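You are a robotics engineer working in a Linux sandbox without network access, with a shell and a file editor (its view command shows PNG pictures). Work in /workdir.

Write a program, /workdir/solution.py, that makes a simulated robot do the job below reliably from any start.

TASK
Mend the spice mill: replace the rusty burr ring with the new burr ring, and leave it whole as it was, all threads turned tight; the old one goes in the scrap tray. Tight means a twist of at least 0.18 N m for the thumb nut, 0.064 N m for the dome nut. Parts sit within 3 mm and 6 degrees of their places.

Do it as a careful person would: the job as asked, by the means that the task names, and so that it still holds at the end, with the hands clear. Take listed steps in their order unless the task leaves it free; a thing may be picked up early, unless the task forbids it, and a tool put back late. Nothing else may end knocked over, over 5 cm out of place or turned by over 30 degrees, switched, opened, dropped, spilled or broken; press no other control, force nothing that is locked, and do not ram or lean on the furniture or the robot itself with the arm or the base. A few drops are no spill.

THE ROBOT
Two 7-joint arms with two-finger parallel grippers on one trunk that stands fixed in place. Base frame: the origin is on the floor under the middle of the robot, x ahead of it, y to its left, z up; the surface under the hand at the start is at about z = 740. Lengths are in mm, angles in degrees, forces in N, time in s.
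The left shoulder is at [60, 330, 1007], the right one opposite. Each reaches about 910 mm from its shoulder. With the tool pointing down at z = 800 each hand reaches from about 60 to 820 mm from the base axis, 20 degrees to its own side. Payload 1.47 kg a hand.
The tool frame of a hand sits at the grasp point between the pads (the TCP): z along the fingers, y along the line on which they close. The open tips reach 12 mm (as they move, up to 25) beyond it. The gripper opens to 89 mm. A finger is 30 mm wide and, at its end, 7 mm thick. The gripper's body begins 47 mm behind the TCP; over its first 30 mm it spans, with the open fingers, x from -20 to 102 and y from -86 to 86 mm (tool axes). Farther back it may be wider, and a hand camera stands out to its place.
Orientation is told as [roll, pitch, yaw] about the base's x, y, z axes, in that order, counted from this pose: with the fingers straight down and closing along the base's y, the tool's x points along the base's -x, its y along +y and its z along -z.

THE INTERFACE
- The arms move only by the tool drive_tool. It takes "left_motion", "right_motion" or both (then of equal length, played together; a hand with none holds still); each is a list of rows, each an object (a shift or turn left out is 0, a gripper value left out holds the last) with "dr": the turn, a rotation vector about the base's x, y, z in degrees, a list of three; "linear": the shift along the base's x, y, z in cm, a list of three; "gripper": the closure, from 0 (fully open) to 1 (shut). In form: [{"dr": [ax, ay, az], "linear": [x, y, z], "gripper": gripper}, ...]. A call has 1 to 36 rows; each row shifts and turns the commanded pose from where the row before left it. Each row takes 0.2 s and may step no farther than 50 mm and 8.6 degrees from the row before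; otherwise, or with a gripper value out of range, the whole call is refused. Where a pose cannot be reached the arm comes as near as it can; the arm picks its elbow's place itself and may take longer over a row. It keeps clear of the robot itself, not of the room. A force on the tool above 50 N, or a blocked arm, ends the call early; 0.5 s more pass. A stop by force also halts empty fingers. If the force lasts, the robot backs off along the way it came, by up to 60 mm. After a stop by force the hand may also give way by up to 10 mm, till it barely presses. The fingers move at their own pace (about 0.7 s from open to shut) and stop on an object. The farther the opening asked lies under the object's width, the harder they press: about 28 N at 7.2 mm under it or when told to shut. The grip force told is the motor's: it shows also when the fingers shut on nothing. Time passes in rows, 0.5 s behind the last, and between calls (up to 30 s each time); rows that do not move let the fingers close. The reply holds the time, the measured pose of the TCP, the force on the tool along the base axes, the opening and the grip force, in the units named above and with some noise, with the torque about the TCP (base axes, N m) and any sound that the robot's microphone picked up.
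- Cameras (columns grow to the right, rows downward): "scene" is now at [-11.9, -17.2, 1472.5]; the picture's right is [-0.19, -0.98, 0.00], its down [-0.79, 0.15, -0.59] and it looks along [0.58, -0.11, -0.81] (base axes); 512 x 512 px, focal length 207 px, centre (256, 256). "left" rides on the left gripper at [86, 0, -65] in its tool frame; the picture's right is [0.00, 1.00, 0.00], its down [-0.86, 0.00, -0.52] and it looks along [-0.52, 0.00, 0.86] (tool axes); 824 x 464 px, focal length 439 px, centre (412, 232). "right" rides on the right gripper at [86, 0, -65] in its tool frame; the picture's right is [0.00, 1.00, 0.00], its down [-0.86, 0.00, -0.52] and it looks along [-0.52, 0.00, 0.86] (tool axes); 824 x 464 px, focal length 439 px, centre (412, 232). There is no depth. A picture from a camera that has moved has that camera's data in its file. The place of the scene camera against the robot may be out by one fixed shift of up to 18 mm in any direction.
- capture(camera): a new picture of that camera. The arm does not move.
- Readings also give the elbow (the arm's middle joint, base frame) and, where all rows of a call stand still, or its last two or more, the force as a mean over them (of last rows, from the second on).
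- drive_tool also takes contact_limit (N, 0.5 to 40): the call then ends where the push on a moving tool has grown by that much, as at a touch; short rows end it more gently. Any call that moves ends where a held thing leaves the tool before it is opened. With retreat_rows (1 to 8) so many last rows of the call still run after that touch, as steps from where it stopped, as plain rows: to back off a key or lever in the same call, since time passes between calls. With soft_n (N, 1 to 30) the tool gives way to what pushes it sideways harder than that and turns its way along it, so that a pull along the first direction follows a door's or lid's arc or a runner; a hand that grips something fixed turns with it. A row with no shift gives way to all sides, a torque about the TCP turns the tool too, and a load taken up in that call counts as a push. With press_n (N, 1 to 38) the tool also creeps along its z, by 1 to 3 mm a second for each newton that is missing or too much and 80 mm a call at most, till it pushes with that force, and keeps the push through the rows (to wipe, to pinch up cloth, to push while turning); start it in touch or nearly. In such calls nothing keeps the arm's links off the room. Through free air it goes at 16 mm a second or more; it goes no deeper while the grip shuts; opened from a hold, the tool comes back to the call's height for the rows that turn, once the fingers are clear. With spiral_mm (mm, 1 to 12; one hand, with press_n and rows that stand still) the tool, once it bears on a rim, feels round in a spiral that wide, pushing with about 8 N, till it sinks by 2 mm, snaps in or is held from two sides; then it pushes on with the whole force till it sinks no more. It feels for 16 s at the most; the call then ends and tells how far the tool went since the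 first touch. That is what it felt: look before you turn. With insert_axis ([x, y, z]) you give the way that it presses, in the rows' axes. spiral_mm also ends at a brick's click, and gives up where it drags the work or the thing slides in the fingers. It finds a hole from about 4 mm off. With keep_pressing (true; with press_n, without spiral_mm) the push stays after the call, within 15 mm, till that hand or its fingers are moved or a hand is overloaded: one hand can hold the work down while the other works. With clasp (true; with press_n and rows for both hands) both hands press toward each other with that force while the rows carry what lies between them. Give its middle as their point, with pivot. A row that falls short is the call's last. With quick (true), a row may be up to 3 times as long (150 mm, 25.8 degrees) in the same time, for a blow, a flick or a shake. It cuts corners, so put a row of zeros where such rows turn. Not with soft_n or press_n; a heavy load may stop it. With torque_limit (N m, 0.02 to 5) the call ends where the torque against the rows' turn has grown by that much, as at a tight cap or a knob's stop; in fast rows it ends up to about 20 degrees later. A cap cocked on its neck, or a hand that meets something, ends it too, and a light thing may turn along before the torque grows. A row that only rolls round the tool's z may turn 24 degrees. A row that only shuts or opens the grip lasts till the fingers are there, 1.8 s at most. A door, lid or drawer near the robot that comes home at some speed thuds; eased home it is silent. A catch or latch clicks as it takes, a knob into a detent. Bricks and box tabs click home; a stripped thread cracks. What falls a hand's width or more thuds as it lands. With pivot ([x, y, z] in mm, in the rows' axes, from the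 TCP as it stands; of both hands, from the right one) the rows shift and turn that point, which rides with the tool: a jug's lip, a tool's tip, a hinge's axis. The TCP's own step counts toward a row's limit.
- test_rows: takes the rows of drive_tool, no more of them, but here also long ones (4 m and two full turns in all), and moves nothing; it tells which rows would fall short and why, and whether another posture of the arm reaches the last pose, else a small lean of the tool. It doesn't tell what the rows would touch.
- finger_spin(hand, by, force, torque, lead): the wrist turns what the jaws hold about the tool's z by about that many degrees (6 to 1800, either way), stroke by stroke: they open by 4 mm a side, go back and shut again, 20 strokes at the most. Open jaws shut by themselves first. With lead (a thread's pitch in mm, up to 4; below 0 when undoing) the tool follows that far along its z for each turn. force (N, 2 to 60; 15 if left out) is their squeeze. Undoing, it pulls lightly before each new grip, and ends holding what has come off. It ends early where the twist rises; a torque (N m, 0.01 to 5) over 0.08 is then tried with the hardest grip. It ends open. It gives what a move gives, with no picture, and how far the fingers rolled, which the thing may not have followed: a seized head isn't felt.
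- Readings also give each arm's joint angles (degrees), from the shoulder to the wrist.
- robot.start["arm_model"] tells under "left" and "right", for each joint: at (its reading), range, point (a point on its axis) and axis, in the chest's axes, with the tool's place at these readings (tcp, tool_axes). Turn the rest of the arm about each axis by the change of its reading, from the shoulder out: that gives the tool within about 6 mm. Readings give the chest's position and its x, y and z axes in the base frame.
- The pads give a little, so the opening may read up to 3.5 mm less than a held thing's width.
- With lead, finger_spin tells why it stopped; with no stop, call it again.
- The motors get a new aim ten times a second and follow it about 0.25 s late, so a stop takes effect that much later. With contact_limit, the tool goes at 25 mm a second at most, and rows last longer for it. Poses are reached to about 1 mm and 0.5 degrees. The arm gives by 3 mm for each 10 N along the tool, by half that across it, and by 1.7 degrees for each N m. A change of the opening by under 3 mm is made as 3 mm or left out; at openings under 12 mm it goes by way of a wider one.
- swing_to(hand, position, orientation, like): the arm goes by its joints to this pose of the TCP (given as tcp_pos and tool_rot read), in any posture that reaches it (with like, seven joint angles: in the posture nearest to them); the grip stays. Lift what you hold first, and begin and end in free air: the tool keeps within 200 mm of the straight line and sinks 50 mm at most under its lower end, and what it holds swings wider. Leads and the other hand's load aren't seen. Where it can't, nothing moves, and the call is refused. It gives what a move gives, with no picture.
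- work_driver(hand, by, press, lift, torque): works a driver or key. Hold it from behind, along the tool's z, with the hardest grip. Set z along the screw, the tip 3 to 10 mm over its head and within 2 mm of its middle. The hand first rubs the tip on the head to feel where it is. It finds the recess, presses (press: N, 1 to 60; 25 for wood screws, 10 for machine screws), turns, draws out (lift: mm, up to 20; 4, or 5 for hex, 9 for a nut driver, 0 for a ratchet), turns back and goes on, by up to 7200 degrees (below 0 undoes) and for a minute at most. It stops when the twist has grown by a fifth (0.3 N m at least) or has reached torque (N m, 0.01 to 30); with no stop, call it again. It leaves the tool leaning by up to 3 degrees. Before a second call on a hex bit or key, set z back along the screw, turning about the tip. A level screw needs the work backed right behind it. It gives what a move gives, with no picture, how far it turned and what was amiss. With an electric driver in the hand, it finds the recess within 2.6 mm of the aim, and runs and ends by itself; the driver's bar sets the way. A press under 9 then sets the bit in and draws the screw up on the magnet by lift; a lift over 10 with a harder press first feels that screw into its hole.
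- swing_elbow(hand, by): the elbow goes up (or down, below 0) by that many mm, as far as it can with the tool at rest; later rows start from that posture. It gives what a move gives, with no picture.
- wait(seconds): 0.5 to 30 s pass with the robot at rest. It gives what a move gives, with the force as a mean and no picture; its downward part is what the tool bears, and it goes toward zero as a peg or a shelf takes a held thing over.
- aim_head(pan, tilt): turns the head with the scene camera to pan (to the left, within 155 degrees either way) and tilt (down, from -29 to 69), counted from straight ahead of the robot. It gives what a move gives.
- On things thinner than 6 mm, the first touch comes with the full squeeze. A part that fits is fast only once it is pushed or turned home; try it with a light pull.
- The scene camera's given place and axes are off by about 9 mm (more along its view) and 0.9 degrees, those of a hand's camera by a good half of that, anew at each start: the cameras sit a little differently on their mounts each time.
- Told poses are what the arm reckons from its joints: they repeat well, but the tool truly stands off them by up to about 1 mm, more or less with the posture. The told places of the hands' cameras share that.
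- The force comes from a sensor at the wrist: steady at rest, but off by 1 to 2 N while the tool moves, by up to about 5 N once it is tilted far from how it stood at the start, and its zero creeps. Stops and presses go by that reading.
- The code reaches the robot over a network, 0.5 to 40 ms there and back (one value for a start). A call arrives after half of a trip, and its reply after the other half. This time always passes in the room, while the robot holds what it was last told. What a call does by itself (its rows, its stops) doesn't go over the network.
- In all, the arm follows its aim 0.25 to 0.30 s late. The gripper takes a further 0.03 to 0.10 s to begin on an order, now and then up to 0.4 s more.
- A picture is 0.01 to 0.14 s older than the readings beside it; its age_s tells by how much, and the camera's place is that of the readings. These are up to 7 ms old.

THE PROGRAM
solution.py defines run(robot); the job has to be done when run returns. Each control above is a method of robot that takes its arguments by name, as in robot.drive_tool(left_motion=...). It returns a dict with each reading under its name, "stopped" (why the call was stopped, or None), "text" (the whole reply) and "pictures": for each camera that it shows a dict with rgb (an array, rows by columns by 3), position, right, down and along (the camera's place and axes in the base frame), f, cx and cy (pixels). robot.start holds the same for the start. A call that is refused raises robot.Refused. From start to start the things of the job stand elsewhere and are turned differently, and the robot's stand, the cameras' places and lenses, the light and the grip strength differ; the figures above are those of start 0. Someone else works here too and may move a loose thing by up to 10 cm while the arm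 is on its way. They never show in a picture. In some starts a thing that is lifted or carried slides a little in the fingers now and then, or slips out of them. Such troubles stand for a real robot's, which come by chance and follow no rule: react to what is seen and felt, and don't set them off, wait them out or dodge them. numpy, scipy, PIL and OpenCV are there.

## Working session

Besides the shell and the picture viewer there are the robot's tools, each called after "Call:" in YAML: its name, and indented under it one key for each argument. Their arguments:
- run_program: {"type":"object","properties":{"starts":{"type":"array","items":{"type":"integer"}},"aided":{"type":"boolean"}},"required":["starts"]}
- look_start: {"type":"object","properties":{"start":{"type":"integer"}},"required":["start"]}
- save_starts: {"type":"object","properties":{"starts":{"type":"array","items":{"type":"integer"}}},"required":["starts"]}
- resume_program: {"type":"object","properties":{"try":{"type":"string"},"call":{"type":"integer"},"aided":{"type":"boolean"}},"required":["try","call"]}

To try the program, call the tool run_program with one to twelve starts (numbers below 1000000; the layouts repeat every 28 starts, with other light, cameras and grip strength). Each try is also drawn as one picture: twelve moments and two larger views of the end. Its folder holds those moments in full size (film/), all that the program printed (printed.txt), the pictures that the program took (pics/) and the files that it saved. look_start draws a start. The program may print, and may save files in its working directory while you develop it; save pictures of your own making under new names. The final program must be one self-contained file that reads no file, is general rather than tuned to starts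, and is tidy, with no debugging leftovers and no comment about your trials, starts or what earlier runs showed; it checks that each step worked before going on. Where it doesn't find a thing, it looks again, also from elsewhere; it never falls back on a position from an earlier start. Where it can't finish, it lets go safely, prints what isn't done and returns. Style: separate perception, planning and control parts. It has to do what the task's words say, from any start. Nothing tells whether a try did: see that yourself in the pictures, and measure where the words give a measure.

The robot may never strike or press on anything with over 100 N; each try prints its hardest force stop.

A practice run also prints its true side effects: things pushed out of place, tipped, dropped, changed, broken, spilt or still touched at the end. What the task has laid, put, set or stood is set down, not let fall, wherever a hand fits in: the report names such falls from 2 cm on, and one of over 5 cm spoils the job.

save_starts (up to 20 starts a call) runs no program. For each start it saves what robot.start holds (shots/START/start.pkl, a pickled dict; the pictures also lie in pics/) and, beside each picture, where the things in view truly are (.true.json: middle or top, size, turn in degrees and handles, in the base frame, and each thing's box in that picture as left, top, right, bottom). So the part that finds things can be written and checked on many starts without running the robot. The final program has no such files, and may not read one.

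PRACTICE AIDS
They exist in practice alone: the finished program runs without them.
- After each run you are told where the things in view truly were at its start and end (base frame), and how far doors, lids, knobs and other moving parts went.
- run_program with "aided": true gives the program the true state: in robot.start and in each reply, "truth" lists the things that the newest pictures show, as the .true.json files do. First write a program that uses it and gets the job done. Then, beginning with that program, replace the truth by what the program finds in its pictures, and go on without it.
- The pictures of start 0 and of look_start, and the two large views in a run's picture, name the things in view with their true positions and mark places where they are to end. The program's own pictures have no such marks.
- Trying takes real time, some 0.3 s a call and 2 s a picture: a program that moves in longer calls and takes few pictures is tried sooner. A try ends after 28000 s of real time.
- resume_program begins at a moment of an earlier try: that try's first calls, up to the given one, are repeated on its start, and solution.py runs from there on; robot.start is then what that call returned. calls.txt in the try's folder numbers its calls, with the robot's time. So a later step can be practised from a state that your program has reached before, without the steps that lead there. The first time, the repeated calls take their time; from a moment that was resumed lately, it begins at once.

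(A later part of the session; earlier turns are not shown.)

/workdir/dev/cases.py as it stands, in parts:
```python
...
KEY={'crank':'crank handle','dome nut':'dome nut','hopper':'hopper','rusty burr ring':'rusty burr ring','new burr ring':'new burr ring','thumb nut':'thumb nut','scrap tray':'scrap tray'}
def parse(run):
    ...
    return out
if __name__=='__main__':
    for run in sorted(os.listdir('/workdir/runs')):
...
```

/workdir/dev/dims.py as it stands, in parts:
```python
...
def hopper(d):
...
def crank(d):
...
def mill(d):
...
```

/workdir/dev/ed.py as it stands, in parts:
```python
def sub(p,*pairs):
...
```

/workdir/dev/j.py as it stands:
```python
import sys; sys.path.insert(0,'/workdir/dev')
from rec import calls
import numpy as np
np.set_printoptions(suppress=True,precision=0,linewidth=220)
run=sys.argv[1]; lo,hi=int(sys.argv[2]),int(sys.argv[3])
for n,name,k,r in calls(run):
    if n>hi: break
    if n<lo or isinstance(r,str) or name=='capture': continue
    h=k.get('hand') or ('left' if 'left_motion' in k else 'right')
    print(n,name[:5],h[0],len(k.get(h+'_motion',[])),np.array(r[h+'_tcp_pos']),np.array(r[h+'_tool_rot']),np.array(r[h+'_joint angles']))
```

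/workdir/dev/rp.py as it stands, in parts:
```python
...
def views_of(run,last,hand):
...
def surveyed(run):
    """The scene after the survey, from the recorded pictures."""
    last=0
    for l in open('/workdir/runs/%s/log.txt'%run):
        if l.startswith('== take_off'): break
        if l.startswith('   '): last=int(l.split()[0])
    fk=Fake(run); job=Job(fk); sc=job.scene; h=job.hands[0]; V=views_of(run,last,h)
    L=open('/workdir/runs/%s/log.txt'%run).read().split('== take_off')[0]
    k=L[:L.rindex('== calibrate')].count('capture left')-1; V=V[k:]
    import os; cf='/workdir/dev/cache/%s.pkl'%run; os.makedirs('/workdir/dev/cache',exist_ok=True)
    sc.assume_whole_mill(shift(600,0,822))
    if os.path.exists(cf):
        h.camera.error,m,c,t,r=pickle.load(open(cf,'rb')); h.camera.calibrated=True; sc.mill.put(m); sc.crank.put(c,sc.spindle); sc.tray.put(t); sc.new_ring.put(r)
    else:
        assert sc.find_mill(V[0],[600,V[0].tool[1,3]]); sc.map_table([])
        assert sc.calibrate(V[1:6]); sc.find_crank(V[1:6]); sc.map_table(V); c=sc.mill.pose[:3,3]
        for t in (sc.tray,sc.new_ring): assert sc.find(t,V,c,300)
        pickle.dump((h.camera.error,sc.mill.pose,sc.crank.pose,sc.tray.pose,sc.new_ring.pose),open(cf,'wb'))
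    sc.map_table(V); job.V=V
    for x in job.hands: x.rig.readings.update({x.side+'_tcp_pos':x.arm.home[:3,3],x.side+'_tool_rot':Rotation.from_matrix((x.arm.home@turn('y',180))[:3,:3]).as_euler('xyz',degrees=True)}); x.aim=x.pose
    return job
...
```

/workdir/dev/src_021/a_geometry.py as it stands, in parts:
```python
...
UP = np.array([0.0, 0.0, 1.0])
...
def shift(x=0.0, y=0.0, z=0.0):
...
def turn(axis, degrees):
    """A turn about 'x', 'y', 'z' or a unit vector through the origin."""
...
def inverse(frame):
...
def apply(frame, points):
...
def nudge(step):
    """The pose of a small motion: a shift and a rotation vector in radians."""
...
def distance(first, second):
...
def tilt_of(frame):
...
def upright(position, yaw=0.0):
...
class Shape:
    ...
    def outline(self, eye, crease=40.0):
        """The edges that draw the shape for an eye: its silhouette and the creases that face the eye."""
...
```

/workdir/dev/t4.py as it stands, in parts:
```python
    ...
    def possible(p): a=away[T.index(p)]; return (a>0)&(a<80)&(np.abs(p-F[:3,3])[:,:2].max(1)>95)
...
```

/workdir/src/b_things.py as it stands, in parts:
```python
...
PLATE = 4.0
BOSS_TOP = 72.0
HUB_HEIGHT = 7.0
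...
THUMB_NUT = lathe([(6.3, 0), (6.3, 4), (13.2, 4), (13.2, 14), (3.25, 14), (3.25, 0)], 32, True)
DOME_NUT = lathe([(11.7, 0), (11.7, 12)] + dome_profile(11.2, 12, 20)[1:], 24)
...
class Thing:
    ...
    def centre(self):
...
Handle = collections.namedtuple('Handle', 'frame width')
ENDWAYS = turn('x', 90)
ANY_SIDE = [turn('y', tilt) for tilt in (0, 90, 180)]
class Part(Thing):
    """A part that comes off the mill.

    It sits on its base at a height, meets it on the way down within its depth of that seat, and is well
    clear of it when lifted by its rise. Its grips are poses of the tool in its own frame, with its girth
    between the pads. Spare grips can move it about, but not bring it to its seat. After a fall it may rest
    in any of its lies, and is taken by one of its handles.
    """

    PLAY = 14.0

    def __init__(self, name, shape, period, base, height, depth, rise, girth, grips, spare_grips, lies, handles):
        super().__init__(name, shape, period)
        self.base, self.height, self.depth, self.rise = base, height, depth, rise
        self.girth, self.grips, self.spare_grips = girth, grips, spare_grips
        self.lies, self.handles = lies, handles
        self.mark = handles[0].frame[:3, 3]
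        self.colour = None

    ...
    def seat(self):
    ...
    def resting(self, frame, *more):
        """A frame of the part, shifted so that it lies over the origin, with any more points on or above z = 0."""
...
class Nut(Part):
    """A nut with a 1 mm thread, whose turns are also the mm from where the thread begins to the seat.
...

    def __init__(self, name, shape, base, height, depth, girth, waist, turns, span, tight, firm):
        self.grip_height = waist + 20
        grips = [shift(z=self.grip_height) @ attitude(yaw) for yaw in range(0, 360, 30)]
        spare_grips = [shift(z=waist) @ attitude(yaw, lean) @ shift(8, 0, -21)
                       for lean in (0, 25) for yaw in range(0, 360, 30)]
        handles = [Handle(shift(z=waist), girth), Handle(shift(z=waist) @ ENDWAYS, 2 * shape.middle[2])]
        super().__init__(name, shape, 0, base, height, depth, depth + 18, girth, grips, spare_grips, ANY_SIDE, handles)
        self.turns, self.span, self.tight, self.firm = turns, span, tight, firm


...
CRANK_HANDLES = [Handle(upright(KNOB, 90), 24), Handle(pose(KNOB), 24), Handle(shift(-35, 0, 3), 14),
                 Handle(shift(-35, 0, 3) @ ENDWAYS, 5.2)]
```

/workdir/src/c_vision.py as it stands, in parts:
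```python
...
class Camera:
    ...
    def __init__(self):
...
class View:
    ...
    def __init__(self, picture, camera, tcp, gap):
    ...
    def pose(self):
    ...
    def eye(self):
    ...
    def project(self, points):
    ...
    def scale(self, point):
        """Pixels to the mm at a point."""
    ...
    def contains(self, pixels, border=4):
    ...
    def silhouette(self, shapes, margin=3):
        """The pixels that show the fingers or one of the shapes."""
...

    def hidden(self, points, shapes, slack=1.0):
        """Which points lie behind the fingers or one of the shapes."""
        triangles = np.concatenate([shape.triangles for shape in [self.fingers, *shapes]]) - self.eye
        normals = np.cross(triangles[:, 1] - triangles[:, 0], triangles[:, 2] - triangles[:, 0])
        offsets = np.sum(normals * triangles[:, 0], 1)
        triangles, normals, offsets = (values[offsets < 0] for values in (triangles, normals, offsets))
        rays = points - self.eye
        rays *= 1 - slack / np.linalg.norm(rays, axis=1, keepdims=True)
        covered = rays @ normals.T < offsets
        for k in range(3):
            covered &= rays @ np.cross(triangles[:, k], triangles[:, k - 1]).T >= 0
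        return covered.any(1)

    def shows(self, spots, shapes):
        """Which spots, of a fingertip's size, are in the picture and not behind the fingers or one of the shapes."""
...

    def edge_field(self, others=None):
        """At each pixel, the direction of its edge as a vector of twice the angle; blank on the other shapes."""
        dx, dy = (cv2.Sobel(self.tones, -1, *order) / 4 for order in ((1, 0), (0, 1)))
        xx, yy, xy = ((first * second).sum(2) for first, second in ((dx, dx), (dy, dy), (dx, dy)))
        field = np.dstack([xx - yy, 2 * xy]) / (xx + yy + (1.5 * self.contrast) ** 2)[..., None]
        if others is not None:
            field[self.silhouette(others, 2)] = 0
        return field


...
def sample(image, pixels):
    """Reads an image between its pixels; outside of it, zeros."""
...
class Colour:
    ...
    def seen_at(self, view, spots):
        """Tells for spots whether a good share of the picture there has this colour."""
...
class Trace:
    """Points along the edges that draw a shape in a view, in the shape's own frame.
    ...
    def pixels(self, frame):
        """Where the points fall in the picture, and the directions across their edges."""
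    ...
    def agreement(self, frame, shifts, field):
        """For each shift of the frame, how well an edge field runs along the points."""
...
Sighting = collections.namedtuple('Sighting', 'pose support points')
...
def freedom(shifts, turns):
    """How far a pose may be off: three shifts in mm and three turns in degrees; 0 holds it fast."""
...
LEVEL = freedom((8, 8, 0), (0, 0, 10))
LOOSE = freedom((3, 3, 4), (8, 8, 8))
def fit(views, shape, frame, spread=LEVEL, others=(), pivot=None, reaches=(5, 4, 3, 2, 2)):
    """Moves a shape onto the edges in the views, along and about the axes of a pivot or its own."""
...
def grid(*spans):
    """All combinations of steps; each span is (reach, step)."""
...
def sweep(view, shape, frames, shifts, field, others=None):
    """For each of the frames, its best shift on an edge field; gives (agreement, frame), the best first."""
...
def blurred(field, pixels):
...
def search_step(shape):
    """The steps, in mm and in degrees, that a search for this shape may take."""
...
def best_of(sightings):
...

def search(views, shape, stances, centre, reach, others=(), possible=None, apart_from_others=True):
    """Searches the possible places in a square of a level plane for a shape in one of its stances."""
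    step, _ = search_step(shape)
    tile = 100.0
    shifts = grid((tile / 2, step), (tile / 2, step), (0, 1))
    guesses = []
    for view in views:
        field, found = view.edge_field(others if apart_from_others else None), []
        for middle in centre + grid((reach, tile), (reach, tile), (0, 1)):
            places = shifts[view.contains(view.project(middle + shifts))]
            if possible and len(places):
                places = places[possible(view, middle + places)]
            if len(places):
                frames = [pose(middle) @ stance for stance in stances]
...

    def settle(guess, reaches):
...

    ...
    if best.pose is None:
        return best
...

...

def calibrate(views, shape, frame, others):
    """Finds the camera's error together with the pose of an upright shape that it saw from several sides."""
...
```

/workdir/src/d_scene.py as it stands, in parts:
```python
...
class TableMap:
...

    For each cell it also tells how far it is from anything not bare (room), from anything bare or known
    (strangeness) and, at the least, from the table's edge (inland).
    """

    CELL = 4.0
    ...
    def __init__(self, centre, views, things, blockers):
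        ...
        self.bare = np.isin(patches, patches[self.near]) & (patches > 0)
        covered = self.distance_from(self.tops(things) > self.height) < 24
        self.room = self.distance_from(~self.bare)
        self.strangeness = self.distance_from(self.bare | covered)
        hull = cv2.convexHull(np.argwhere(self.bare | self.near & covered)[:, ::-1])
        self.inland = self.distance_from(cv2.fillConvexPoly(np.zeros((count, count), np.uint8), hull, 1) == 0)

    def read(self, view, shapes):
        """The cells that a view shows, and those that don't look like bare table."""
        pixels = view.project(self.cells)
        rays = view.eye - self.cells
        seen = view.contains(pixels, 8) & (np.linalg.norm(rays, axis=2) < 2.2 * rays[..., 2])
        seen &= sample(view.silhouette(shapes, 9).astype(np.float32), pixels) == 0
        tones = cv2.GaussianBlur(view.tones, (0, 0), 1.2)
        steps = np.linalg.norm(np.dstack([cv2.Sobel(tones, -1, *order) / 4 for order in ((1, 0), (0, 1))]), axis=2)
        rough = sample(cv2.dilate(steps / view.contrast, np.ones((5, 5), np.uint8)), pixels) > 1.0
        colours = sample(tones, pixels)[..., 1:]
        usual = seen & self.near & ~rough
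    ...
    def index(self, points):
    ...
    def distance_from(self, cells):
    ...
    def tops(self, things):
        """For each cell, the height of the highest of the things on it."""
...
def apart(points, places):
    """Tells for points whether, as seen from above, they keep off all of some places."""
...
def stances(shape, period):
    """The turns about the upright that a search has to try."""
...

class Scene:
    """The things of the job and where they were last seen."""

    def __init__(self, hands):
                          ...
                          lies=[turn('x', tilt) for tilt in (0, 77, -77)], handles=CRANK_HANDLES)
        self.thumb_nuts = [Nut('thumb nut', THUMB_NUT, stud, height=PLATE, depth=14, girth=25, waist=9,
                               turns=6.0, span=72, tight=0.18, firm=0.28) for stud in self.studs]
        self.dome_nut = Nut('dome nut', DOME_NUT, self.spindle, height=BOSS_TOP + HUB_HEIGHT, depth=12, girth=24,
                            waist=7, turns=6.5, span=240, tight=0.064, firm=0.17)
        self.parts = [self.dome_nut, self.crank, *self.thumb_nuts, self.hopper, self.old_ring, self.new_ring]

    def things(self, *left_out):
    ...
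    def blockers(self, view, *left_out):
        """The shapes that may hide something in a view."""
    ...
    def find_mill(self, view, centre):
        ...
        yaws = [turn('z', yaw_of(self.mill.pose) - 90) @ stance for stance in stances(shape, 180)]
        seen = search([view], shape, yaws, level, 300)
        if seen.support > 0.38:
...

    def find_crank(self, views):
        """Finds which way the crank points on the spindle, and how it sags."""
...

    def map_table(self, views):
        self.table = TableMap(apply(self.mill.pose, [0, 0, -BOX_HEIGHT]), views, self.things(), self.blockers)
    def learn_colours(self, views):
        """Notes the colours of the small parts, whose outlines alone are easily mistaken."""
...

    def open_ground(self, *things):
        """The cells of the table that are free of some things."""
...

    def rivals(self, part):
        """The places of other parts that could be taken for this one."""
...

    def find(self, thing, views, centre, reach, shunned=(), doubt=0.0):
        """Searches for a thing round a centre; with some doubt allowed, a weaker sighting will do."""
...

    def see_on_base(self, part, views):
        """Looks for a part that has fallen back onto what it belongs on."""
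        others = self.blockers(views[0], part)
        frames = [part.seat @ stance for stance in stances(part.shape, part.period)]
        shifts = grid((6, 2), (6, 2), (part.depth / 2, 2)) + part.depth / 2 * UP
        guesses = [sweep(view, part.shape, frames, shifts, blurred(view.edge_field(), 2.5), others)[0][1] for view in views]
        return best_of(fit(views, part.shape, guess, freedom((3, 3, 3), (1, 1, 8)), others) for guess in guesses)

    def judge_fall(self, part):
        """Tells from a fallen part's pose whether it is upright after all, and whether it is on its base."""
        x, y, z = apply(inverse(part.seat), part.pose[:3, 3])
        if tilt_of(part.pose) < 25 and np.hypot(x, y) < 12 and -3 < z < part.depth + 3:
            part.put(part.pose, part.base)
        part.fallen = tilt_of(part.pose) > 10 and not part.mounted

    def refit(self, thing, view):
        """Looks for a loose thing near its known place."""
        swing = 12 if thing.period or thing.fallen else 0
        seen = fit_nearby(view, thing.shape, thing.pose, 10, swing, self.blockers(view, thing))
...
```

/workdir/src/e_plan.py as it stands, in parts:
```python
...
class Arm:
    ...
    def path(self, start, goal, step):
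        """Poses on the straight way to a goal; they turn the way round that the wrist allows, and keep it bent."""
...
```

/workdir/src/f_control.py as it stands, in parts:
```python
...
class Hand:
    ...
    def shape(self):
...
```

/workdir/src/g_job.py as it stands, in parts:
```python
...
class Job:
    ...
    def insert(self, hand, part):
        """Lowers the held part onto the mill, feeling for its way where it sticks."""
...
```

View /workdir/dev/v.png

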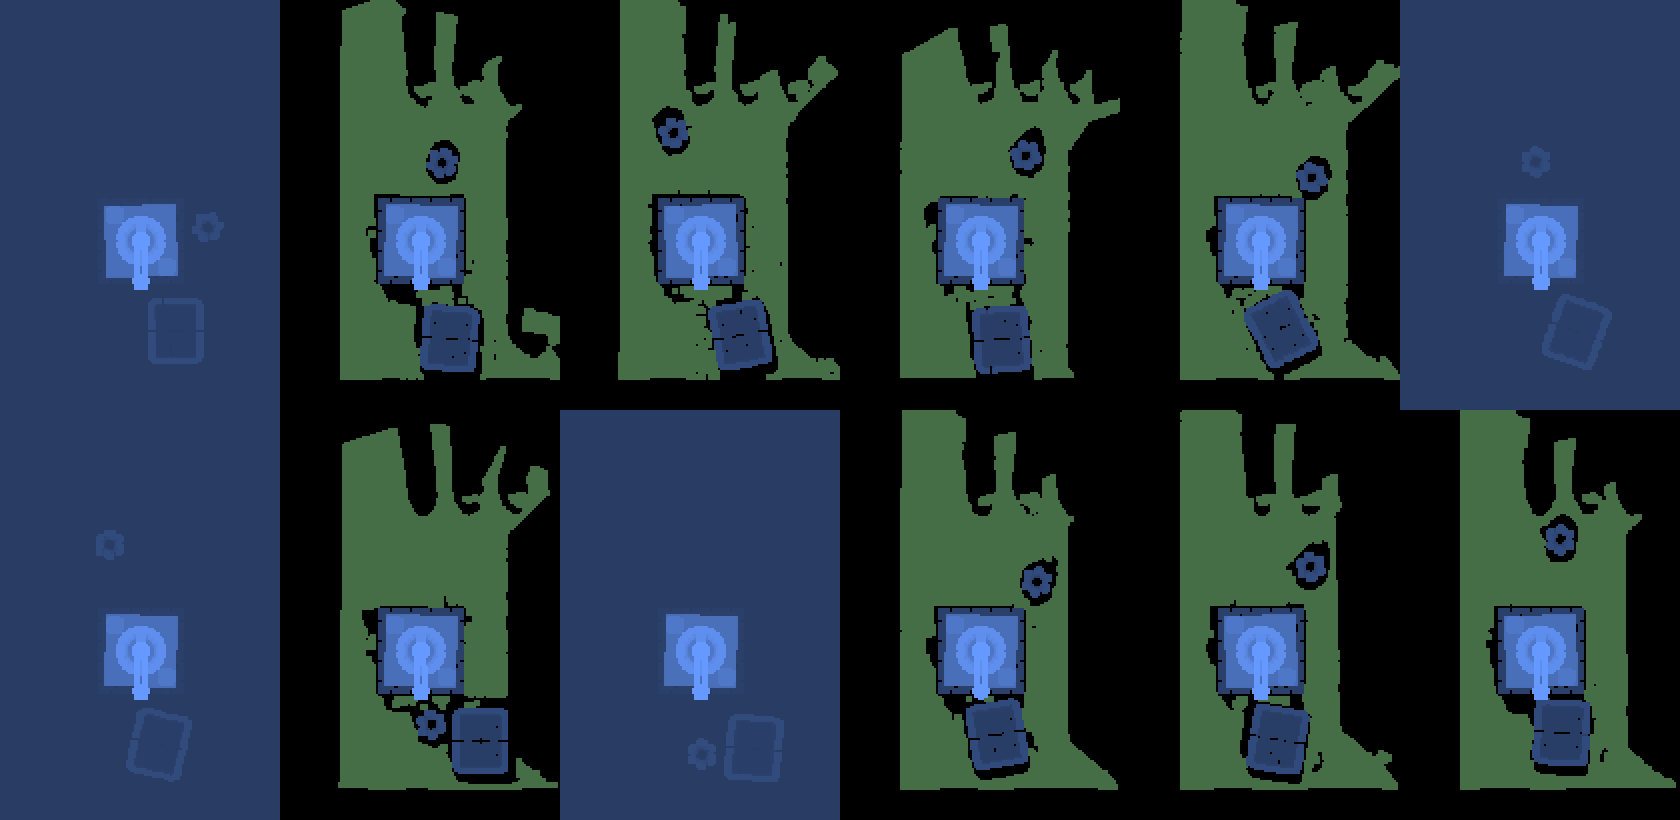

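```bash
cd /workdir && W=190 dev/ll 022_start243 88 104; python dev/j.py 022_start243 92 100; grep -h "dome nut is tight" runs/02[012]*/printed.txt | sed 's/.*at //' | sort -k5 | awk '{printf "%s/%s ",$1,$5}'; echo; grep -h "thumb nut is tight" runs/02[012]*/printed.txt | sed 's/.*at //' | sort -k5 | awk '{printf "%s/%s ",$1,$5}'; echo; cat runs/02[012]*/printed.txt | grep -o "Trying to .*" | sort | uniq -c | sort -rn | head -40
```

```text
 88 R n13 t210 p[655.2 -28.9 935.1] r[0.2 -0.3 86.9] F[-0.2 0.4 0.1] Tz0.00 g32.5
 89 R n13 t214 p[655.4 -29.4 935.1] r[0.1 0 -33.1] F[-0.2 -0.1 0.1] Tz0.00 g23.9
 90 R n13 t217 p[655.3 -29.2 935.8] r[0.1 -0.1 86.8] F[-0.1 0.3 -0.1] Tz0.00 g31.9
 91 R n13 t220 p[655.3 -29.2 934.9] r[0.1 -0.1 -33.1] F[-0.8 0.3 0.3] Tz0.01 g23.2
 92 R n4 {cl: 3.5} t222 p[655.7 -28.6 939.3] r[0.1 -0.1 -33.2] F[-0.5 0.2 -0.3] Tz0.00 g31.2
PRINT TEST DROP dome nut [655.4 -28.7 921.7]
 93 R n1 t223 p[655.7 -28.8 939.3] r[0.1 -0.1 -33.2] F[-0.7 0 -0.1] Tz0.00 g22.8
 94 R n3 t225 p[655.7 -28.8 939.3] r[0.2 -0.1 -33.2] F[-1.7 -0.7 5.2] Tz0.00 g22.8
 95 R n3 t226 p[655.4 -28.9 939.2] r[0.5 -0.4 -33.3] F[-1 -0.6 10.5] Tz0.00 g22.8
 96 swing r n0 t227 p[655.1 -28.9 939.4] r[0.4 -0.2 -33.2] F[-0.4 0 0.5] Tz0.00 g22.8
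 97 swing r n0 t228 p[655.6 -28.9 939.5] r[0.3 -0.2 -33.1] F[-0.4 0 0.3] Tz0.00 g22.8
 98 R n3 t229 p[655.5 -29.2 939.4] r[0.6 -0.3 -33.1] F[-1.6 -0.1 6.1] Tz0.00 g23.2
 99 R n3 t230 p[655.7 -29.3 939.3] r[0.4 0 -33.6] F[-0.5 0.6 11.2] Tz0.00 g23.2
PRINT Trying to take off the dome nut: the right hand did not get where it was sent.
== take_off dome nut
== recover dome nut
== park right dome nut
 100 R n2 t232 p[654.4 -30.4 945.1] r[-0.3 0.4 -33.6] F[-0.1 0.3 -0.4] Tz0.00 g23.2
 101 R n2 t233 p[656 -29.5 955.9] r[0.4 -0.1 -33.6] F[-0.2 0.2 -0.3] Tz0.00 g23.2
 102 R n36 t241 p[685.2 -147.6 955.4] r[0 -0.5 93.7] F[0 0.3 0] Tz0.00 g23.2
 103 R n2 t242 p[685.3 -151.4 955.3] r[0.1 -0.5 87.2] F[-0.2 0.4 -0.3] Tz0.00 g23.2
 104 swing r n0 t243 p[687.3 -150.4 956.1] r[0 0 87.2] F[-0.2 0.5 -0.4] Tz0.00 g23.2
92 drive r 4 [656. -29. 939.] [  0.  -0. -33.] [   3.   52.   48.   57.  -36.   84. -105.]
93 drive r 1 [656. -29. 939.] [  0.  -0. -33.] [   3.   52.   48.   57.  -36.   84. -105.]
94 drive r 3 [656. -29. 939.] [  0.  -0. -33.] [   3.   52.   48.   57.  -36.   84. -105.]
95 drive r 3 [655. -29. 939.] [  0.  -0. -33.] [   2.   51.   48.   58.  -36.   83. -104.]
96 swing r 0 [655. -29. 939.] [  0.  -0. -33.] [   9.   47.   34.   59.  -24.   80. -109.]
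97 swing r 0 [656. -29. 940.] [  0.  -0. -33.] [  17.   44.   18.   59.  -13.   78. -114.]
98 drive r 3 [656. -29. 939.] [  1.  -0. -33.] [  16.   44.   18.   60.  -13.   77. -114.]
99 drive r 3 [656. -29. 939.] [  0.   0. -34.] [  17.   44.   18.   59.  -13.   78. -114.]
100 drive r 2 [654. -30. 945.] [ -0.   0. -34.] [  17.   45.   18.   57.  -13.   80. -114.]
0.18/5.5 0.19/6.1 0.20/6.1 0.22/6.1 0.25/6.1 0.26/6.1 0.27/6.1 0.28/6.1 0.32/6.1 0.37/6.1 0.27/6.7 0.22/8.7 0.40/9.1 
0.21/1.5 0.36/2.9 0.37/3.5 0.31/3.8 0.29/5.7 0.29/6.0 0.29/6.1 0.29/6.1 0.29/6.1 0.29/6.1 0.29/6.1 0.30/6.1 0.30/6.1 0.30/6.1 0.33/6.1 0.34/6.1 0.35/6.1 0.37/6.1 0.37/6.1 0.40/6.1 0.44/6.1 0.28/6.2 0.33/6.2 0.33/6.2 0.34/6.2 0.36/6.2 0.36/6.2 0.36/6.2 0.40/6.2 0.29/6.3 0.30/6.3 0.33/6.3 0.36/6.3 0.28/6.4 0.29/6.4 0.29/6.4 0.36/6.4 0.42/6.4 0.31/6.5 0.34/6.6 0.29/6.8 0.28/7.3 
     25 Trying to put on the thumb nut: found no good grip on the thumb nut.
     18 Trying to take off the crank: the crank was not found.
     13 Trying to put on the dome nut: the dome nut was not between the fingers.
      9 Trying to take off the crank: found no way to take up the crank.
      9 Trying to put on the thumb nut: found no way to take up the thumb nut.
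      8 Trying to put on the dome nut: the dome nut does not come tight.
      8 Trying to put on the dome nut: the crank was not seen.
      7 Trying to take off the crank: the crank slipped out of the fingers.
      7 Trying to put on the new burr ring: the new burr ring was not between the fingers.
      7 Trying to put on the new burr ring: the left hand did not get where it was sent.
      6 Trying to take off the thumb nut: the thumb nut slipped out of the fingers.
      6 Trying to take off the thumb nut: found no way to take up the fallen thumb nut.
      6 Trying to take off the rusty burr ring: the rusty burr ring was not found.
      6 Trying to put on the thumb nut: the thumb nut slipped out of the fingers.
      6 Trying to put on the thumb nut: found no way to put the thumb nut down.
      5 Trying to take off the crank: the crank was not where it had been seen.
      5 Trying to put on the thumb nut: the thumb nut does not come tight.
      4 Trying to take off the thumb nut: the thumb nut was not found.
      4 Trying to put on the thumb nut: the thumb nut was not where it had been seen.
      3 Trying to put on the thumb nut: the mill was not where it had been seen.
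      3 Trying to put on the new burr ring: the new burr ring slipped out of the fingers.
      3 Trying to put on the hopper: the hopper did not go onto its seat.
      2 Trying to take off the thumb nut: the thumb nut was not where it had been seen.
      2 Trying to take off the rusty burr ring: the rusty burr ring slipped out of the fingers.
      2 Trying to put on the thumb nut: the thumb nut stands too high.
      2 Trying to put on the thumb nut: the thumb nut does not come off.
      2 Trying to put on the dome nut: the mill was not where it had been seen.
      2 Trying to put on the dome nut: the left hand did not get where it was sent.
      2 Trying to put on the dome nut: the dome nut slipped out of the fingers.
      2 Trying to let go safely: the left hand did not get where it was sent.
      2 Trying to let go safely: found no way to put the thumb nut down.
      1 Trying to take off the thumb nut: the thumb nut was not between the fingers.
      1 Trying to take off the hopper: the hopper slipped out of the fingers.
      1 Trying to take off the dome nut: the right hand did not get where it was sent.
      1 Trying to take off the dome nut: the dome nut was not where it had been seen.
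      1 Trying to take off the dome nut: the dome nut slipped out of the fingers.
      1 Trying to take off the crank: the left hand met something on its way.
      1 Trying to take off the crank: the crank was not between the fingers.
      1 Trying to put on the thumb nut: the thumb nut was not found.
      1 Trying to put on the thumb nut: the thumb nut was not between the fingers.
```

```bash
cd /workdir && mkdir -p dev/src_022 && cp src/*.py dev/src_022/ && cat dev/ed.py && cat > /tmp/e1.py <<'E'
import sys; sys.path.insert(0,'/workdir/dev')
from ed import sub
sub('src/b_things.py',
('''    between the pads. Spare grips can move it about, but not bring it to its seat. After a fall it may rest
    in any of its lies, and is taken by one of its handles.
''','''    between the pads. Spare grips can move it about, but not bring it to its seat. After a fall it may rest
    in any of its lies, or on its base in any of its perches, and is taken by one of its handles.
'''),
('''        self.lies, self.handles = lies, handles
''','''        self.lies, self.handles, self.perches = lies, handles, [np.eye(4)]
'''),
('''    def __init__(self, name, shape, base, height, depth, girth, waist, turns, span, tight, firm):''',
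 '''    def __init__(self, name, shape, base, height, depth, girth, waist, lies, turns, span, tight, firm):'''),
('''spare_grips, ANY_SIDE, handles)''','''spare_grips, lies, handles)'''),
('''                 Handle(shift(-35, 0, 3) @ ENDWAYS, 5.2)]
''','''                 Handle(shift(-35, 0, 3) @ ENDWAYS, 5.2)]
CRANK_PERCHES = [shift(-11) @ turn('y', -sag) @ shift(11) for sag in (2, 10, 18, 26)]
'''))
sub('src/c_vision.py',
('''    def hidden(self, points, shapes, slack=1.0):''','''    def outlines(self, shapes):
        """The pixels on the edges that draw the fingers or one of the shapes."""
        edges = np.concatenate([shape.outline(self.eye) for shape in [self.fingers, *shapes]])
        edges = edges[np.all(apply(inverse(self.pose), edges)[..., 2] > 10, 1)]
        edges = edges[~self.hidden(edges.mean(1), [], 3)]
        mask = np.zeros(self.contrast.shape, np.uint8)
        return cv2.polylines(mask, list(self.project(edges).round().astype(np.int32)), False, 1, 4) > 0

    def hidden(self, points, shapes, slack=1.0):'''),
('''    def edge_field(self, others=None):
        """At each pixel, the direction of its edge as a vector of twice the angle; blank on the other shapes."""''',
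'''    def edge_field(self, blank=None):
        """At each pixel that is not to be left blank, the direction of its edge as a vector of twice the angle."""'''),
('''        if others is not None:
            field[self.silhouette(others, 2)] = 0
''','''        if blank is not None:
            field[blank] = 0
'''),
(('''def search(views, shape, stances''','''def calibrate(views'''),
'''def search(views, shape, stances, centre, reach, others=(), possible=None, blanks=None):
    """Searches the possible places in a square of a level plane for a shape in one of its stances.

    Gives a sighting for each promising place. Unless each view's blanks are given, the other shapes are left blank.
    """
    step, _ = search_step(shape)
    tile = min(2 * reach, 100.0, 4 * shape.radius)
    shifts = grid((tile / 2, step), (tile / 2, step), (0, 1))
    guesses = []
    for view, blank in zip(views, blanks or [view.silhouette(others, 2) for view in views]):
        field, found = view.edge_field(blank), []
        fields = functools.cache(lambda pixels: blurred(field, pixels))
        for middle in centre + grid((reach - tile / 2, tile), (reach - tile / 2, tile), (0, 1)):
            places = shifts[view.contains(view.project(middle + shifts))]
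            if possible and len(places):
                places = places[possible(view, middle + places)]
            if len(places):
                frames = [pose(middle) @ stance for stance in stances]
                found += sweep(view, shape, frames, places, fields(round(2 * step * view.scale(middle)) / 2))[:2]
        guesses += [guess for _, guess in sorted(found, key=lambda entry: -entry[0])[:4]]

    def settle(guess, reaches):
        return fit(views, shape, guess, LEVEL, others, pose(guess[:3, 3]), reaches)

    sightings = [settle(guess, (7, 5, 4, 3, 2, 2)) for guess in guesses]
    if sightings:
        best = best_of(sightings)
        sightings += [settle(pose(side) @ best.pose, (3, 3, 2, 2)) for side in grid((3, 3), (3, 3), (0, 1))]
    return sightings


def likeliest(views, shape, frames, shifts, blur, count):
    """The few of the frames, each at its best shift, that agree best with all views; the blur is in mm."""
    fields = [blurred(view.edge_field(), blur * view.scale(frames[0][:3, 3])) for view in views]
    scores = np.array([sum(Trace(view, shape, frame, None, 120).agreement(frame, shifts, field)
                           for view, field in zip(views, fields)) for frame in frames])
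    return [pose(shifts[scores[k].argmax()]) @ frames[k] for k in np.argsort(-scores.max(1))[:count]]


def tumble(views, shape, frames, place, sway, step, others):
    """Fits a shape after trying it in frames that are swayed about a place by some degrees and shifted by a step."""
    sways = np.random.default_rng(0).normal(0, np.radians(sway), (len(frames), 3))
    frames = [nudge([*place, *rotation]) @ pose(-place) @ frame for rotation, frame in zip(sways, frames)]
    guesses = likeliest(views, shape, frames, grid(*[(step, step)] * 3), 0.6 * step, 6)
    return [fit(views, shape, guess, LOOSE, others, pose(place), (2 + step, 4, 3, 3, 2, 2)) for guess in guesses]


def calibrate(views'''))
E
python /tmp/e1.py && grep -n "def calibrate" -B3 -A3 src/c_vision.py; python --version
```

```text
def sub(p,*pairs):
    p='/workdir/'+p; s=open(p).read()
    for a,b in pairs:
        if isinstance(a,tuple):
            i=s.index(a[0]); j=s.index(a[1],i) if a[1] else len(s); s=s[:i]+b+s[j:]
        else:
            assert s.count(a)==1,(p,a,s.count(a)); s=s.replace(a,b)
    open(p,'w').write(s)
347-    return [fit(views, shape, guess, LOOSE, others, pose(place), (2 + step, 4, 3, 3, 2, 2)) for guess in guesses]
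348-
349-
350:def calibrate(viewsdef calibrate(views, shape, frame, others):
351-    """Finds the camera's error together with the pose of an upright shape that it saw from several sides."""
352-    camera = views[0].camera
353-    traces = [own_trace(view, shape, frame, others) for view in views]
Python 3.13.15
```

```bash
cd /workdir && cat > /tmp/e2.py <<'E'
import sys; sys.path.insert(0,'/workdir/dev')
from ed import sub
sub('src/c_vision.py',('def calibrate(viewsdef calibrate','def calibrate'),
('''        edges = edges[~self.hidden(edges.mean(1), [], 3)]
''',''))
sub('src/d_scene.py',
('''    For each cell it also tells how far it is from anything not bare (room), from anything bare or known
    (strangeness) and, at the least, from the table's edge (inland).
''','''    For each cell it also tells how far it is from anything not bare (room), from anything bare or known
    (strangeness) and, at the least, from the table's edge (inland). A cell that lies behind something unknown,
    as seen from the mill, counts as strange too.
'''),
(('''        covered = self.distance_from(self.tops''','''    def read(self'''),
'''        self.room = self.distance_from(~self.bare)
        covered = self.distance_from(self.tops(things) > self.height) < 24
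        hull = cv2.convexHull(np.argwhere(self.bare | self.near & covered)[:, ::-1])
        self.inland = self.distance_from(cv2.fillConvexPoly(np.zeros((count, count), np.uint8), hull, 1) == 0)
        self.strangeness = self.strangeness_beyond(self.bare | covered)

    def strangeness_beyond(self, familiar):
        """The distance from the familiar cells, or most of the way from the mill that leads over others."""
        count, middle = len(familiar), (len(familiar) // 2,) * 2
        foreign = (~ndimage.binary_fill_holes(familiar)).astype(np.float32)
        rays = cv2.warpPolar(foreign, (count, 1440), middle, count, cv2.WARP_FILL_OUTLIERS)
        crossed = cv2.warpPolar(np.cumsum(rays, 1), (count, count), middle, count, cv2.WARP_INVERSE_MAP)
        return np.maximum(self.distance_from(familiar), 0.75 * self.CELL * ndimage.median_filter(crossed, 3))

'''),
('''class Scene:
''','''class Hunt:
    """A search for a part that may lie anyhow: on the table, in the tray, on the mill or on its own base."""

    def __init__(self, scene, part, views, shunned):
        self.scene, self.part, self.views, self.shunned = scene, part, views, shunned
        self.others = scene.blockers(views[0], part)
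        self.screens = scene.blockers(views[0], part, scene.spindle, *scene.studs)
        self.known_edges = [view.outlines(self.others) for view in views]

    def over_mill(self, points):
        return np.abs(apply(inverse(self.scene.mill.pose), points)[:, :2]).max(1) < 68

    def over_table(self, points):
        table = self.scene.table
        return (table.strangeness[table.index(points)] < 16) & ~self.over_mill(points)

    def telling(self, view, spots):
        """Which spots a view shows in the part's colour."""
        likely = apart(spots, self.shunned) & (self.part.colour.seen_at(view, spots) if self.part.colour else True)
        likely[likely] = view.shows(spots[likely], self.screens)
        return likely

    def possible(self, frame):
        scene, spot = self.scene, apply(frame, [self.part.mark])
        lowest = apply(frame, self.part.shape.corners)[:, 2].min()
        on_table = self.over_table(spot)[0] and lowest > scene.table.height - 3
        on_mill = spot[0, 2] > scene.mill.pose[2, 3] - 3 and self.over_mill(frame[None, :3, 3])[0]
        shown = sum(view.shows(spot, self.screens)[0] for view in self.views)
        coloured = 2 * sum(self.telling(view, spot)[0] for view in self.views) > shown or not shown
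        return (on_table or on_mill) and coloured and apart(spot, self.shunned)[0]

    def best(self, sightings):
        """The best of the possible sightings, rated by the edges that no known thing accounts for."""
        rated = []
        for seen in sightings:
            if seen.points > 60 and self.possible(seen.pose):
                traces = [Trace(view, self.part.shape, seen.pose, self.others) for view in self.views]
                support = np.concatenate([
                    trace.support(seen.pose)[sample(edges.astype(np.float32), trace.pixels(seen.pose)[0]) < 0.5]
                    for trace, edges in zip(traces, self.known_edges)])
                rated.append(Sighting(seen.pose, float(support.sum() / (len(support) + 30)), seen.points))
        return best_of(rated)

    def on_level(self, centre, reach, over):
        """Sightings of the part in each of its lies, with its mark over a square of a level plane."""
        part, sightings = self.part, []
        for lie in part.lies:
            lying = part.resting(lie)
            x, y, z = apply(lying, part.mark)
            family = [yaw @ shift(-x, -y) @ lying for yaw in stances(part.shape, part.period if abs(lie[2, 2]) > 0.9 else 360)]
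            sightings += search(self.views, part.shape, family, centre, reach, self.others,
                                lambda view, points: over(points) & self.telling(view, points + z * UP), self.known_edges)
        return sightings

    def leaning(self, guesses):
        """The best sighting in any attitude, with the mark near where one of the guesses has it."""
        part, views, others = self.part, self.views, self.others
        place = apply(best_of(guesses).pose, part.mark)
        frames = [upright(place, yaw) @ lie @ pose(-part.mark) for lie in part.lies for yaw in range(0, 360, 3)]
        best = self.best([*guesses, *tumble(views, part.shape, frames, place, 13, 3.0, others)])
        for frame in [seen.pose for seen in (*guesses, best)]:
            best = self.best([best, *tumble(views, part.shape, [frame] * 80, apply(frame, part.mark), 4, 1.5, others)])
        return best

    def run(self, centre, reach, hint):
        """The best sighting round a centre; one that leans has to be clearly better than one that lies level."""
        scene, part = self.scene, self.part
        top = apply(scene.mill.pose, [0, 0, PLATE * scene.hopper.mounted])
        sightings = self.on_level(np.array([*centre[:2], scene.table.height]), reach, self.over_table)
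        if np.linalg.norm((centre - top)[:2]) < reach + 100:
            sightings += self.on_level(np.array([*centre[:2], top[2]]), reach, self.over_mill)
            sightings.append(scene.see_on_base(part, self.views))
        level = self.best(sightings)
        hinted = self.best([] if hint is None else [fit(self.views, part.shape, hint, LOOSE, self.others)])
        guesses = [seen for seen in (level, hinted) if seen.points]
        leaning = self.leaning(guesses) if guesses else level
        return leaning if leaning.support > level.support + 0.04 else level


class Scene:
'''),
('''        self.thumb_nuts = [Nut('thumb nut', THUMB_NUT, stud, height=PLATE, depth=14, girth=25, waist=9,
                               turns=6.0, span=72, tight=0.18, firm=0.28) for stud in self.studs]
        self.dome_nut = Nut('dome nut', DOME_NUT, self.spindle, height=BOSS_TOP + HUB_HEIGHT, depth=12, girth=24,
                            waist=7, turns=6.5, span=240, tight=0.064, firm=0.17)
''','''        self.crank.perches = CRANK_PERCHES
        self.thumb_nuts = [Nut('thumb nut', THUMB_NUT, stud, height=PLATE, depth=14, girth=25, waist=9, lies=ANY_SIDE,
                               turns=6.0, span=72, tight=0.18, firm=0.28) for stud in self.studs]
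        self.dome_nut = Nut('dome nut', DOME_NUT, self.spindle, height=BOSS_TOP + HUB_HEIGHT, depth=12, girth=24, waist=7,
                            lies=[*ANY_SIDE, turn('y', 130)], turns=6.5, span=240, tight=0.064, firm=0.17)
'''),
("seen = search([view], shape, yaws, level, 300)","seen = best_of(search([view], shape, yaws, level, 350))"),
(('''    def find_crank(self, views)''','''    def map_table'''),
'''    def see_on_base(self, part, views):
        """Looks for a part on its base: seated or, if it may have fallen, in any of its perches and at any height."""
        perches, play = (part.perches, part.depth / 2) if part.fallen else (part.perches[:1], 0)
        frames = [part.seat @ turn('z', yaw) @ perch for yaw in range(0, part.period or 1, 4) for perch in perches]
        guesses = likeliest(views, part.shape, frames, grid((0, 1), (0, 1), (play, 2)) + play * UP, 1.8, 3)
        spread = freedom((3, 3, 3), (3, 5, 8)) if part.fallen else freedom((1, 1, 1), (0, 4, 5))
        others = self.blockers(views[0], part)
        return best_of(fit(views, part.shape, guess, spread, others, reaches=(10, 7, 5, 3, 2, 2)) for guess in guesses)

    def find_crank(self, views):
        """Finds which way the crank points on the spindle, and how it sags."""
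        seen = self.see_on_base(self.crank, views)
        if seen.support > 0.45:
            self.crank.put(seen.pose, self.spindle)
            self.crank.fallen = False
        return seen.support > 0.45

'''),
(('''    def open_ground(self''','''    def rivals'''),''),
(('''    def find(self, thing''','''    def judge_fall'''),
'''    def seek(self, thing, views, centre, reach, shunned=(), hint=None):
        """The best sighting of a thing round a centre, but off the shunned places."""
        shunned, table = [*shunned, *self.rivals(thing)], self.table
        if thing.fallen:
            return Hunt(self, thing, views, shunned).run(centre, reach, hint)
        free = (table.tops(self.things(thing)) < table.height + 10) & (table.distance_from(table.bare) < 90)
        sightings = search(views, thing.shape, stances(thing.shape, thing.period), np.array([*centre[:2], table.height]),
                           reach, self.blockers(views[0], thing),
                           lambda view, points: free[table.index(points)] & apart(points, shunned))
        return best_of(seen for seen in sightings if seen.points > 60)

    def find(self, thing, views, centre, reach, hint=None):
        seen = self.seek(thing, views, centre, reach, hint=hint)
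        if seen.support > 0.44:
            thing.put(seen.pose)
        return seen.support > 0.44

'''),
('tilt_of(part.pose) < 25 and','tilt_of(part.pose) < 32 and'))
E
python /tmp/e2.py && cat > dev/t18.py <<'E'
# t18.py PART/N [runs...] : all recorded searches for fallen parts, against the truth
from cases import *
def state(sc,V,c,last):
    T={}; nuts=[]
    for v in V:
        if v.n>last: break
        new={}
        for t in v.truth:
            if 'centre' in t: new.setdefault(t['name'],[]).append(t)
        T.update(new)
        if v.n>c['start']: nuts+=new.get('thumb nut',[])
    def put(p,t):
        f=upright([0,0,0],t['yaw']-180); f[:3,3]=np.array(t['centre'])-apply(f,p.shape.middle)
        p.fallen=False; p.put(f,p.base if distance(f,p.seat)<4 else None)
    P={'dome nut':sc.dome_nut,'crank':sc.crank,'hopper':sc.hopper,'rusty burr ring':sc.old_ring,'new burr ring':sc.new_ring}
    for k,p in P.items():
        if KEY[k] in T: put(p,T[KEY[k]][0])
    if c['name']!='thumb nut':
        ts=[];
        for v in V:
            if v.n<=last:
                x=[t for t in v.truth if t['name']=='thumb nut' and 'centre' in t]
                if len(x)==2: ts=x
        for p,t in zip(sc.thumb_nuts,ts): put(p,t)
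        return P[c['name']],T[KEY[c['name']]][0]
    nuts=list({tuple(np.round(np.array(t['centre'])/3)):t for t in nuts}.values())
    seated=[(p,t) for p in sc.thumb_nuts for t in nuts if np.linalg.norm(t['centre']-apply(p.seat,p.shape.middle))<4]
    downs=np.array([d for n,d in c['downs'].get('take_off thumb nut',[])]).reshape(-1,3)
    if seated: a,ta=seated[0]
    else:
        a=sc.thumb_nuts[0]; parked=[t for t in nuts if t['tilt']<3 and len(downs) and np.linalg.norm(downs[:,:2]-t['centre'][:2],axis=1).min()<6]
        parked.sort(key=lambda t:-np.linalg.norm(np.array(t['centre'][:2])-c['fall'][:2]))
        ta=parked[0] if parked and len(nuts)>1 else None
    b=[p for p in sc.thumb_nuts if p is not a][0]
    if ta: put(a,ta)
    else: a.put(a.seat,a.base); a.lost=True
    rest=[t for t in nuts if not ta or np.linalg.norm(np.array(t['centre'])-ta['centre'])>6]
    return b,rest[-1] if rest else None
def show(s,part,t):
    if s.pose is None: return 'none'
    e=np.linalg.norm(apply(s.pose,part.shape.middle)-t['centre']); dt=tilt_of(s.pose)-t['tilt']
    return '%s %.2f/%d e%.0f dt%.0f'%('ok ' if e<4 and abs(dt)<12 else 'BAD',s.support,s.points,e,dt)
if __name__=='__main__':
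    k,N=map(int,sys.argv[1].split('/'))
    runs=sys.argv[2:] or [r for r in sorted(os.listdir('/workdir/runs')) if r[:3]>='020' and r not in('020_start131','020_start138','020_start116','022_start243')]
    runs=[r for r in runs if parse(r)][k::N]
    for run in runs:
        job=surveyed(run); sc=job.scene; sc.learn_colours(job.V[1:6]); cs=parse(run); seen=set()
        if run in('022_start238',): cs=cs[:1]
        if run=='022_start230': cs=cs[:7]
        V=views_of(run,max(n for c in cs for _,g in c['groups'] for n in g),job.hands[0]); N_={v.n:v for v in V}
        for c in cs:
            gs=[(kind,[N_[n] for n in g]) for kind,g in c['groups'] if g]
            if not gs: continue
            part,t=state(sc,V,c,max(v.n for _,g in gs for v in g))
            if t is None: print(run,c['start'],'no truth'); continue
            key=(c['name'],tuple(np.round(np.array(t['centre'])/4)))
            if key in seen: continue
            seen.add(key); part.lost=part.fallen=True; tc=np.array(t['centre']); t0=time.time()
            s=sc.seek(part,gs[0][1],gs[0][1][0].tool[:3,3],350); out=['%s %d %s tilt %d'%(run[-3:],c['start'],c['name'][:5],t['tilt']),'far '+show(s,part,t)+' %.0fs'%(time.time()-t0)]
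            m=0
            for kind,g in gs:
                if kind=='close' and m<3:
                    place=g[0].tool[:3,3]-110*UP; near=np.linalg.norm((place-tc)[:2])<25+part.shape.radius; m+=1
                    hint=s.pose if s.pose is not None and np.linalg.norm((apply(s.pose,part.mark)-place)[:2])<45 else None
                    if hint is not None: place=apply(hint,part.mark)
                    r=sc.seek(part,g,place,25,hint=hint); out.append(('close ' if near else 'decoy ')+show(r,part,t))
            print(' | '.join(out),flush=True)
E
cd dev; sed -i 's/assert sc.find(t,V,c,300)/assert sc.find(t,V,c,350)/' rp.py; (OMP_NUM_THREADS=1 timeout 570 python t18.py 0/2 > /tmp/a.txt 2>&1 & OMP_NUM_THREADS=1 timeout 570 python t18.py 1/2 > /tmp/b.txt 2>&1; wait); cat /tmp/a.txt /tmp/b.txt
```

```text
112 426 thumb tilt 0 | far ok  0.73/226 e1 dt1 5s | close ok  0.76/400 e0 dt1
127 495 new b tilt 0 | far ok  0.72/415 e2 dt0 14s | close ok  0.75/1078 e2 dt0
201 191 thumb tilt 0 | far ok  0.60/166 e1 dt0 5s | close ok  0.66/341 e1 dt0
201 420 thumb tilt 0 | far ok  0.51/68 e1 dt0 5s | decoy BAD 0.33/141 e198 dt91
205 193 thumb tilt 0 | far ok  0.65/174 e1 dt0 6s | close ok  0.69/378 e1 dt0
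205 222 thumb tilt 0 | far ok  0.56/135 e2 dt0 6s | close ok  0.70/389 e2 dt0
226 309 rusty tilt 14 | far ok  0.74/529 e1 dt1 12s | decoy none | decoy BAD 0.27/842 e372 dt74 | close ok  0.76/981 e1 dt0
226 391 new b tilt 0 | far ok  0.74/215 e0 dt0 15s | close ok  0.70/1099 e0 dt0
226 458 thumb tilt 180 | far ok  0.59/243 e0 dt0 5s | close ok  0.60/545 e0 dt0 | decoy none | decoy none
226 578 thumb tilt 180 | far ok  0.62/246 e0 dt0 5s | close ok  0.58/561 e0 dt0
226 614 thumb tilt 90 | far ok  0.64/169 e1 dt-1 4s | decoy BAD 0.28/302 e59 dt0
226 679 thumb tilt 0 | far ok  0.63/174 e0 dt0 5s | close ok  0.73/387 e0 dt0
226 804 thumb tilt 0 | far ok  0.64/173 e0 dt0 4s | close ok  0.71/394 e1 dt0
230 86 dome  tilt 87 | far ok  0.59/93 e1 dt3 7s | close ok  0.62/187 e1 dt3
230 127 dome  tilt 127 | far ok  0.63/137 e1 dt-1 8s | close BAD 0.49/226 e2 dt-107
230 190 dome  tilt 87 | far ok  0.52/111 e2 dt3 9s | close ok  0.61/270 e2 dt-0
230 230 dome  tilt 0 | far ok  0.62/95 e1 dt0 8s | close ok  0.77/227 e1 dt1
230 279 crank tilt 25 | far ok  0.62/804 e1 dt0 6s | decoy none | decoy none
233 276 thumb tilt 0 | far ok  0.63/172 e0 dt0 4s | close BAD 0.29/341 e12 dt90
239 113 crank tilt 77 | far BAD 0.67/352 e4 dt18 5s
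239 266 crank tilt 0 | far ok  0.68/480 e0 dt0 4s | close ok  0.71/1014 e1 dt0
239 299 crank tilt 0 | far ok  0.72/478 e1 dt0 5s | close ok  0.74/1032 e1 dt0
239 572 new b tilt 18 | far ok  0.66/525 e1 dt-1 15s | close ok  0.66/861 e1 dt-1
244 107 crank tilt 77 | far ok  0.68/425 e1 dt3 5s | decoy none | close ok  0.70/1220 e1 dt0
244 152 crank tilt 0 | far ok  0.74/483 e0 dt0 4s | close ok  0.76/1051 e1 dt0
244 188 crank tilt 0 | far ok  0.74/488 e1 dt0 5s | close ok  0.74/1022 e0 dt0
244 218 crank tilt 6 | far ok  0.67/470 e0 dt2 6s | close ok  0.76/946 e1 dt0
114 516 hoppe tilt 0 | far ok  0.69/673 e1 dt0 4s | close ok  0.75/1077 e1 dt0
196 488 thumb tilt 0 | far ok  0.50/176 e1 dt0 5s | close ok  0.59/417 e1 dt0
203 103 crank tilt 77 | far ok  0.64/403 e4 dt11 5s | decoy none
218 188 thumb tilt 24 | far ok  0.61/128 e1 dt-7 5s | close ok  0.67/244 e1 dt-3
228 403 new b tilt 0 | far ok  0.74/639 e1 dt0 14s | close ok  0.69/1144 e1 dt0
228 738 dome  tilt 0 | far ok  0.64/93 e1 dt0 8s | close ok  0.70/220 e1 dt0
022_start232 195 no truth
232 235 thumb tilt 180 | far ok  0.58/254 e1 dt0 6s | close ok  0.54/584 e1 dt0
232 277 thumb tilt 180 | far ok  0.55/256 e1 dt0 5s | close ok  0.54/580 e1 dt0
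232 313 thumb tilt 90 | far ok  0.60/170 e1 dt0 5s | close ok  0.65/407 e1 dt2
232 351 thumb tilt 0 | far ok  0.64/177 e2 dt0 5s | close ok  0.65/408 e1 dt0
232 571 thumb tilt 0 | far ok  0.60/179 e2 dt0 5s | decoy none
238 321 rusty tilt 0 | far ok  0.77/499 e1 dt1 11s | decoy none | decoy BAD 0.23/904 e156 dt90 | close ok  0.78/842 e1 dt0
242 295 hoppe tilt 0 | far ok  0.71/776 e0 dt0 4s | close ok  0.73/1166 e0 dt0
022_start242 507 no truth
242 544 thumb tilt 180 | far ok  0.46/241 e1 dt0 4s | decoy BAD 0.38/298 e241 dt-100
242 602 thumb tilt 180 | far ok  0.46/238 e1 dt0 4s | decoy BAD 0.31/247 e188 dt-90
242 663 thumb tilt 90 | far ok  0.55/169 e1 dt-2 4s | close ok  0.58/390 e1 dt-1
242 700 thumb tilt 0 | far ok  0.54/171 e3 dt5 4s | close ok  0.59/380 e1 dt0
```

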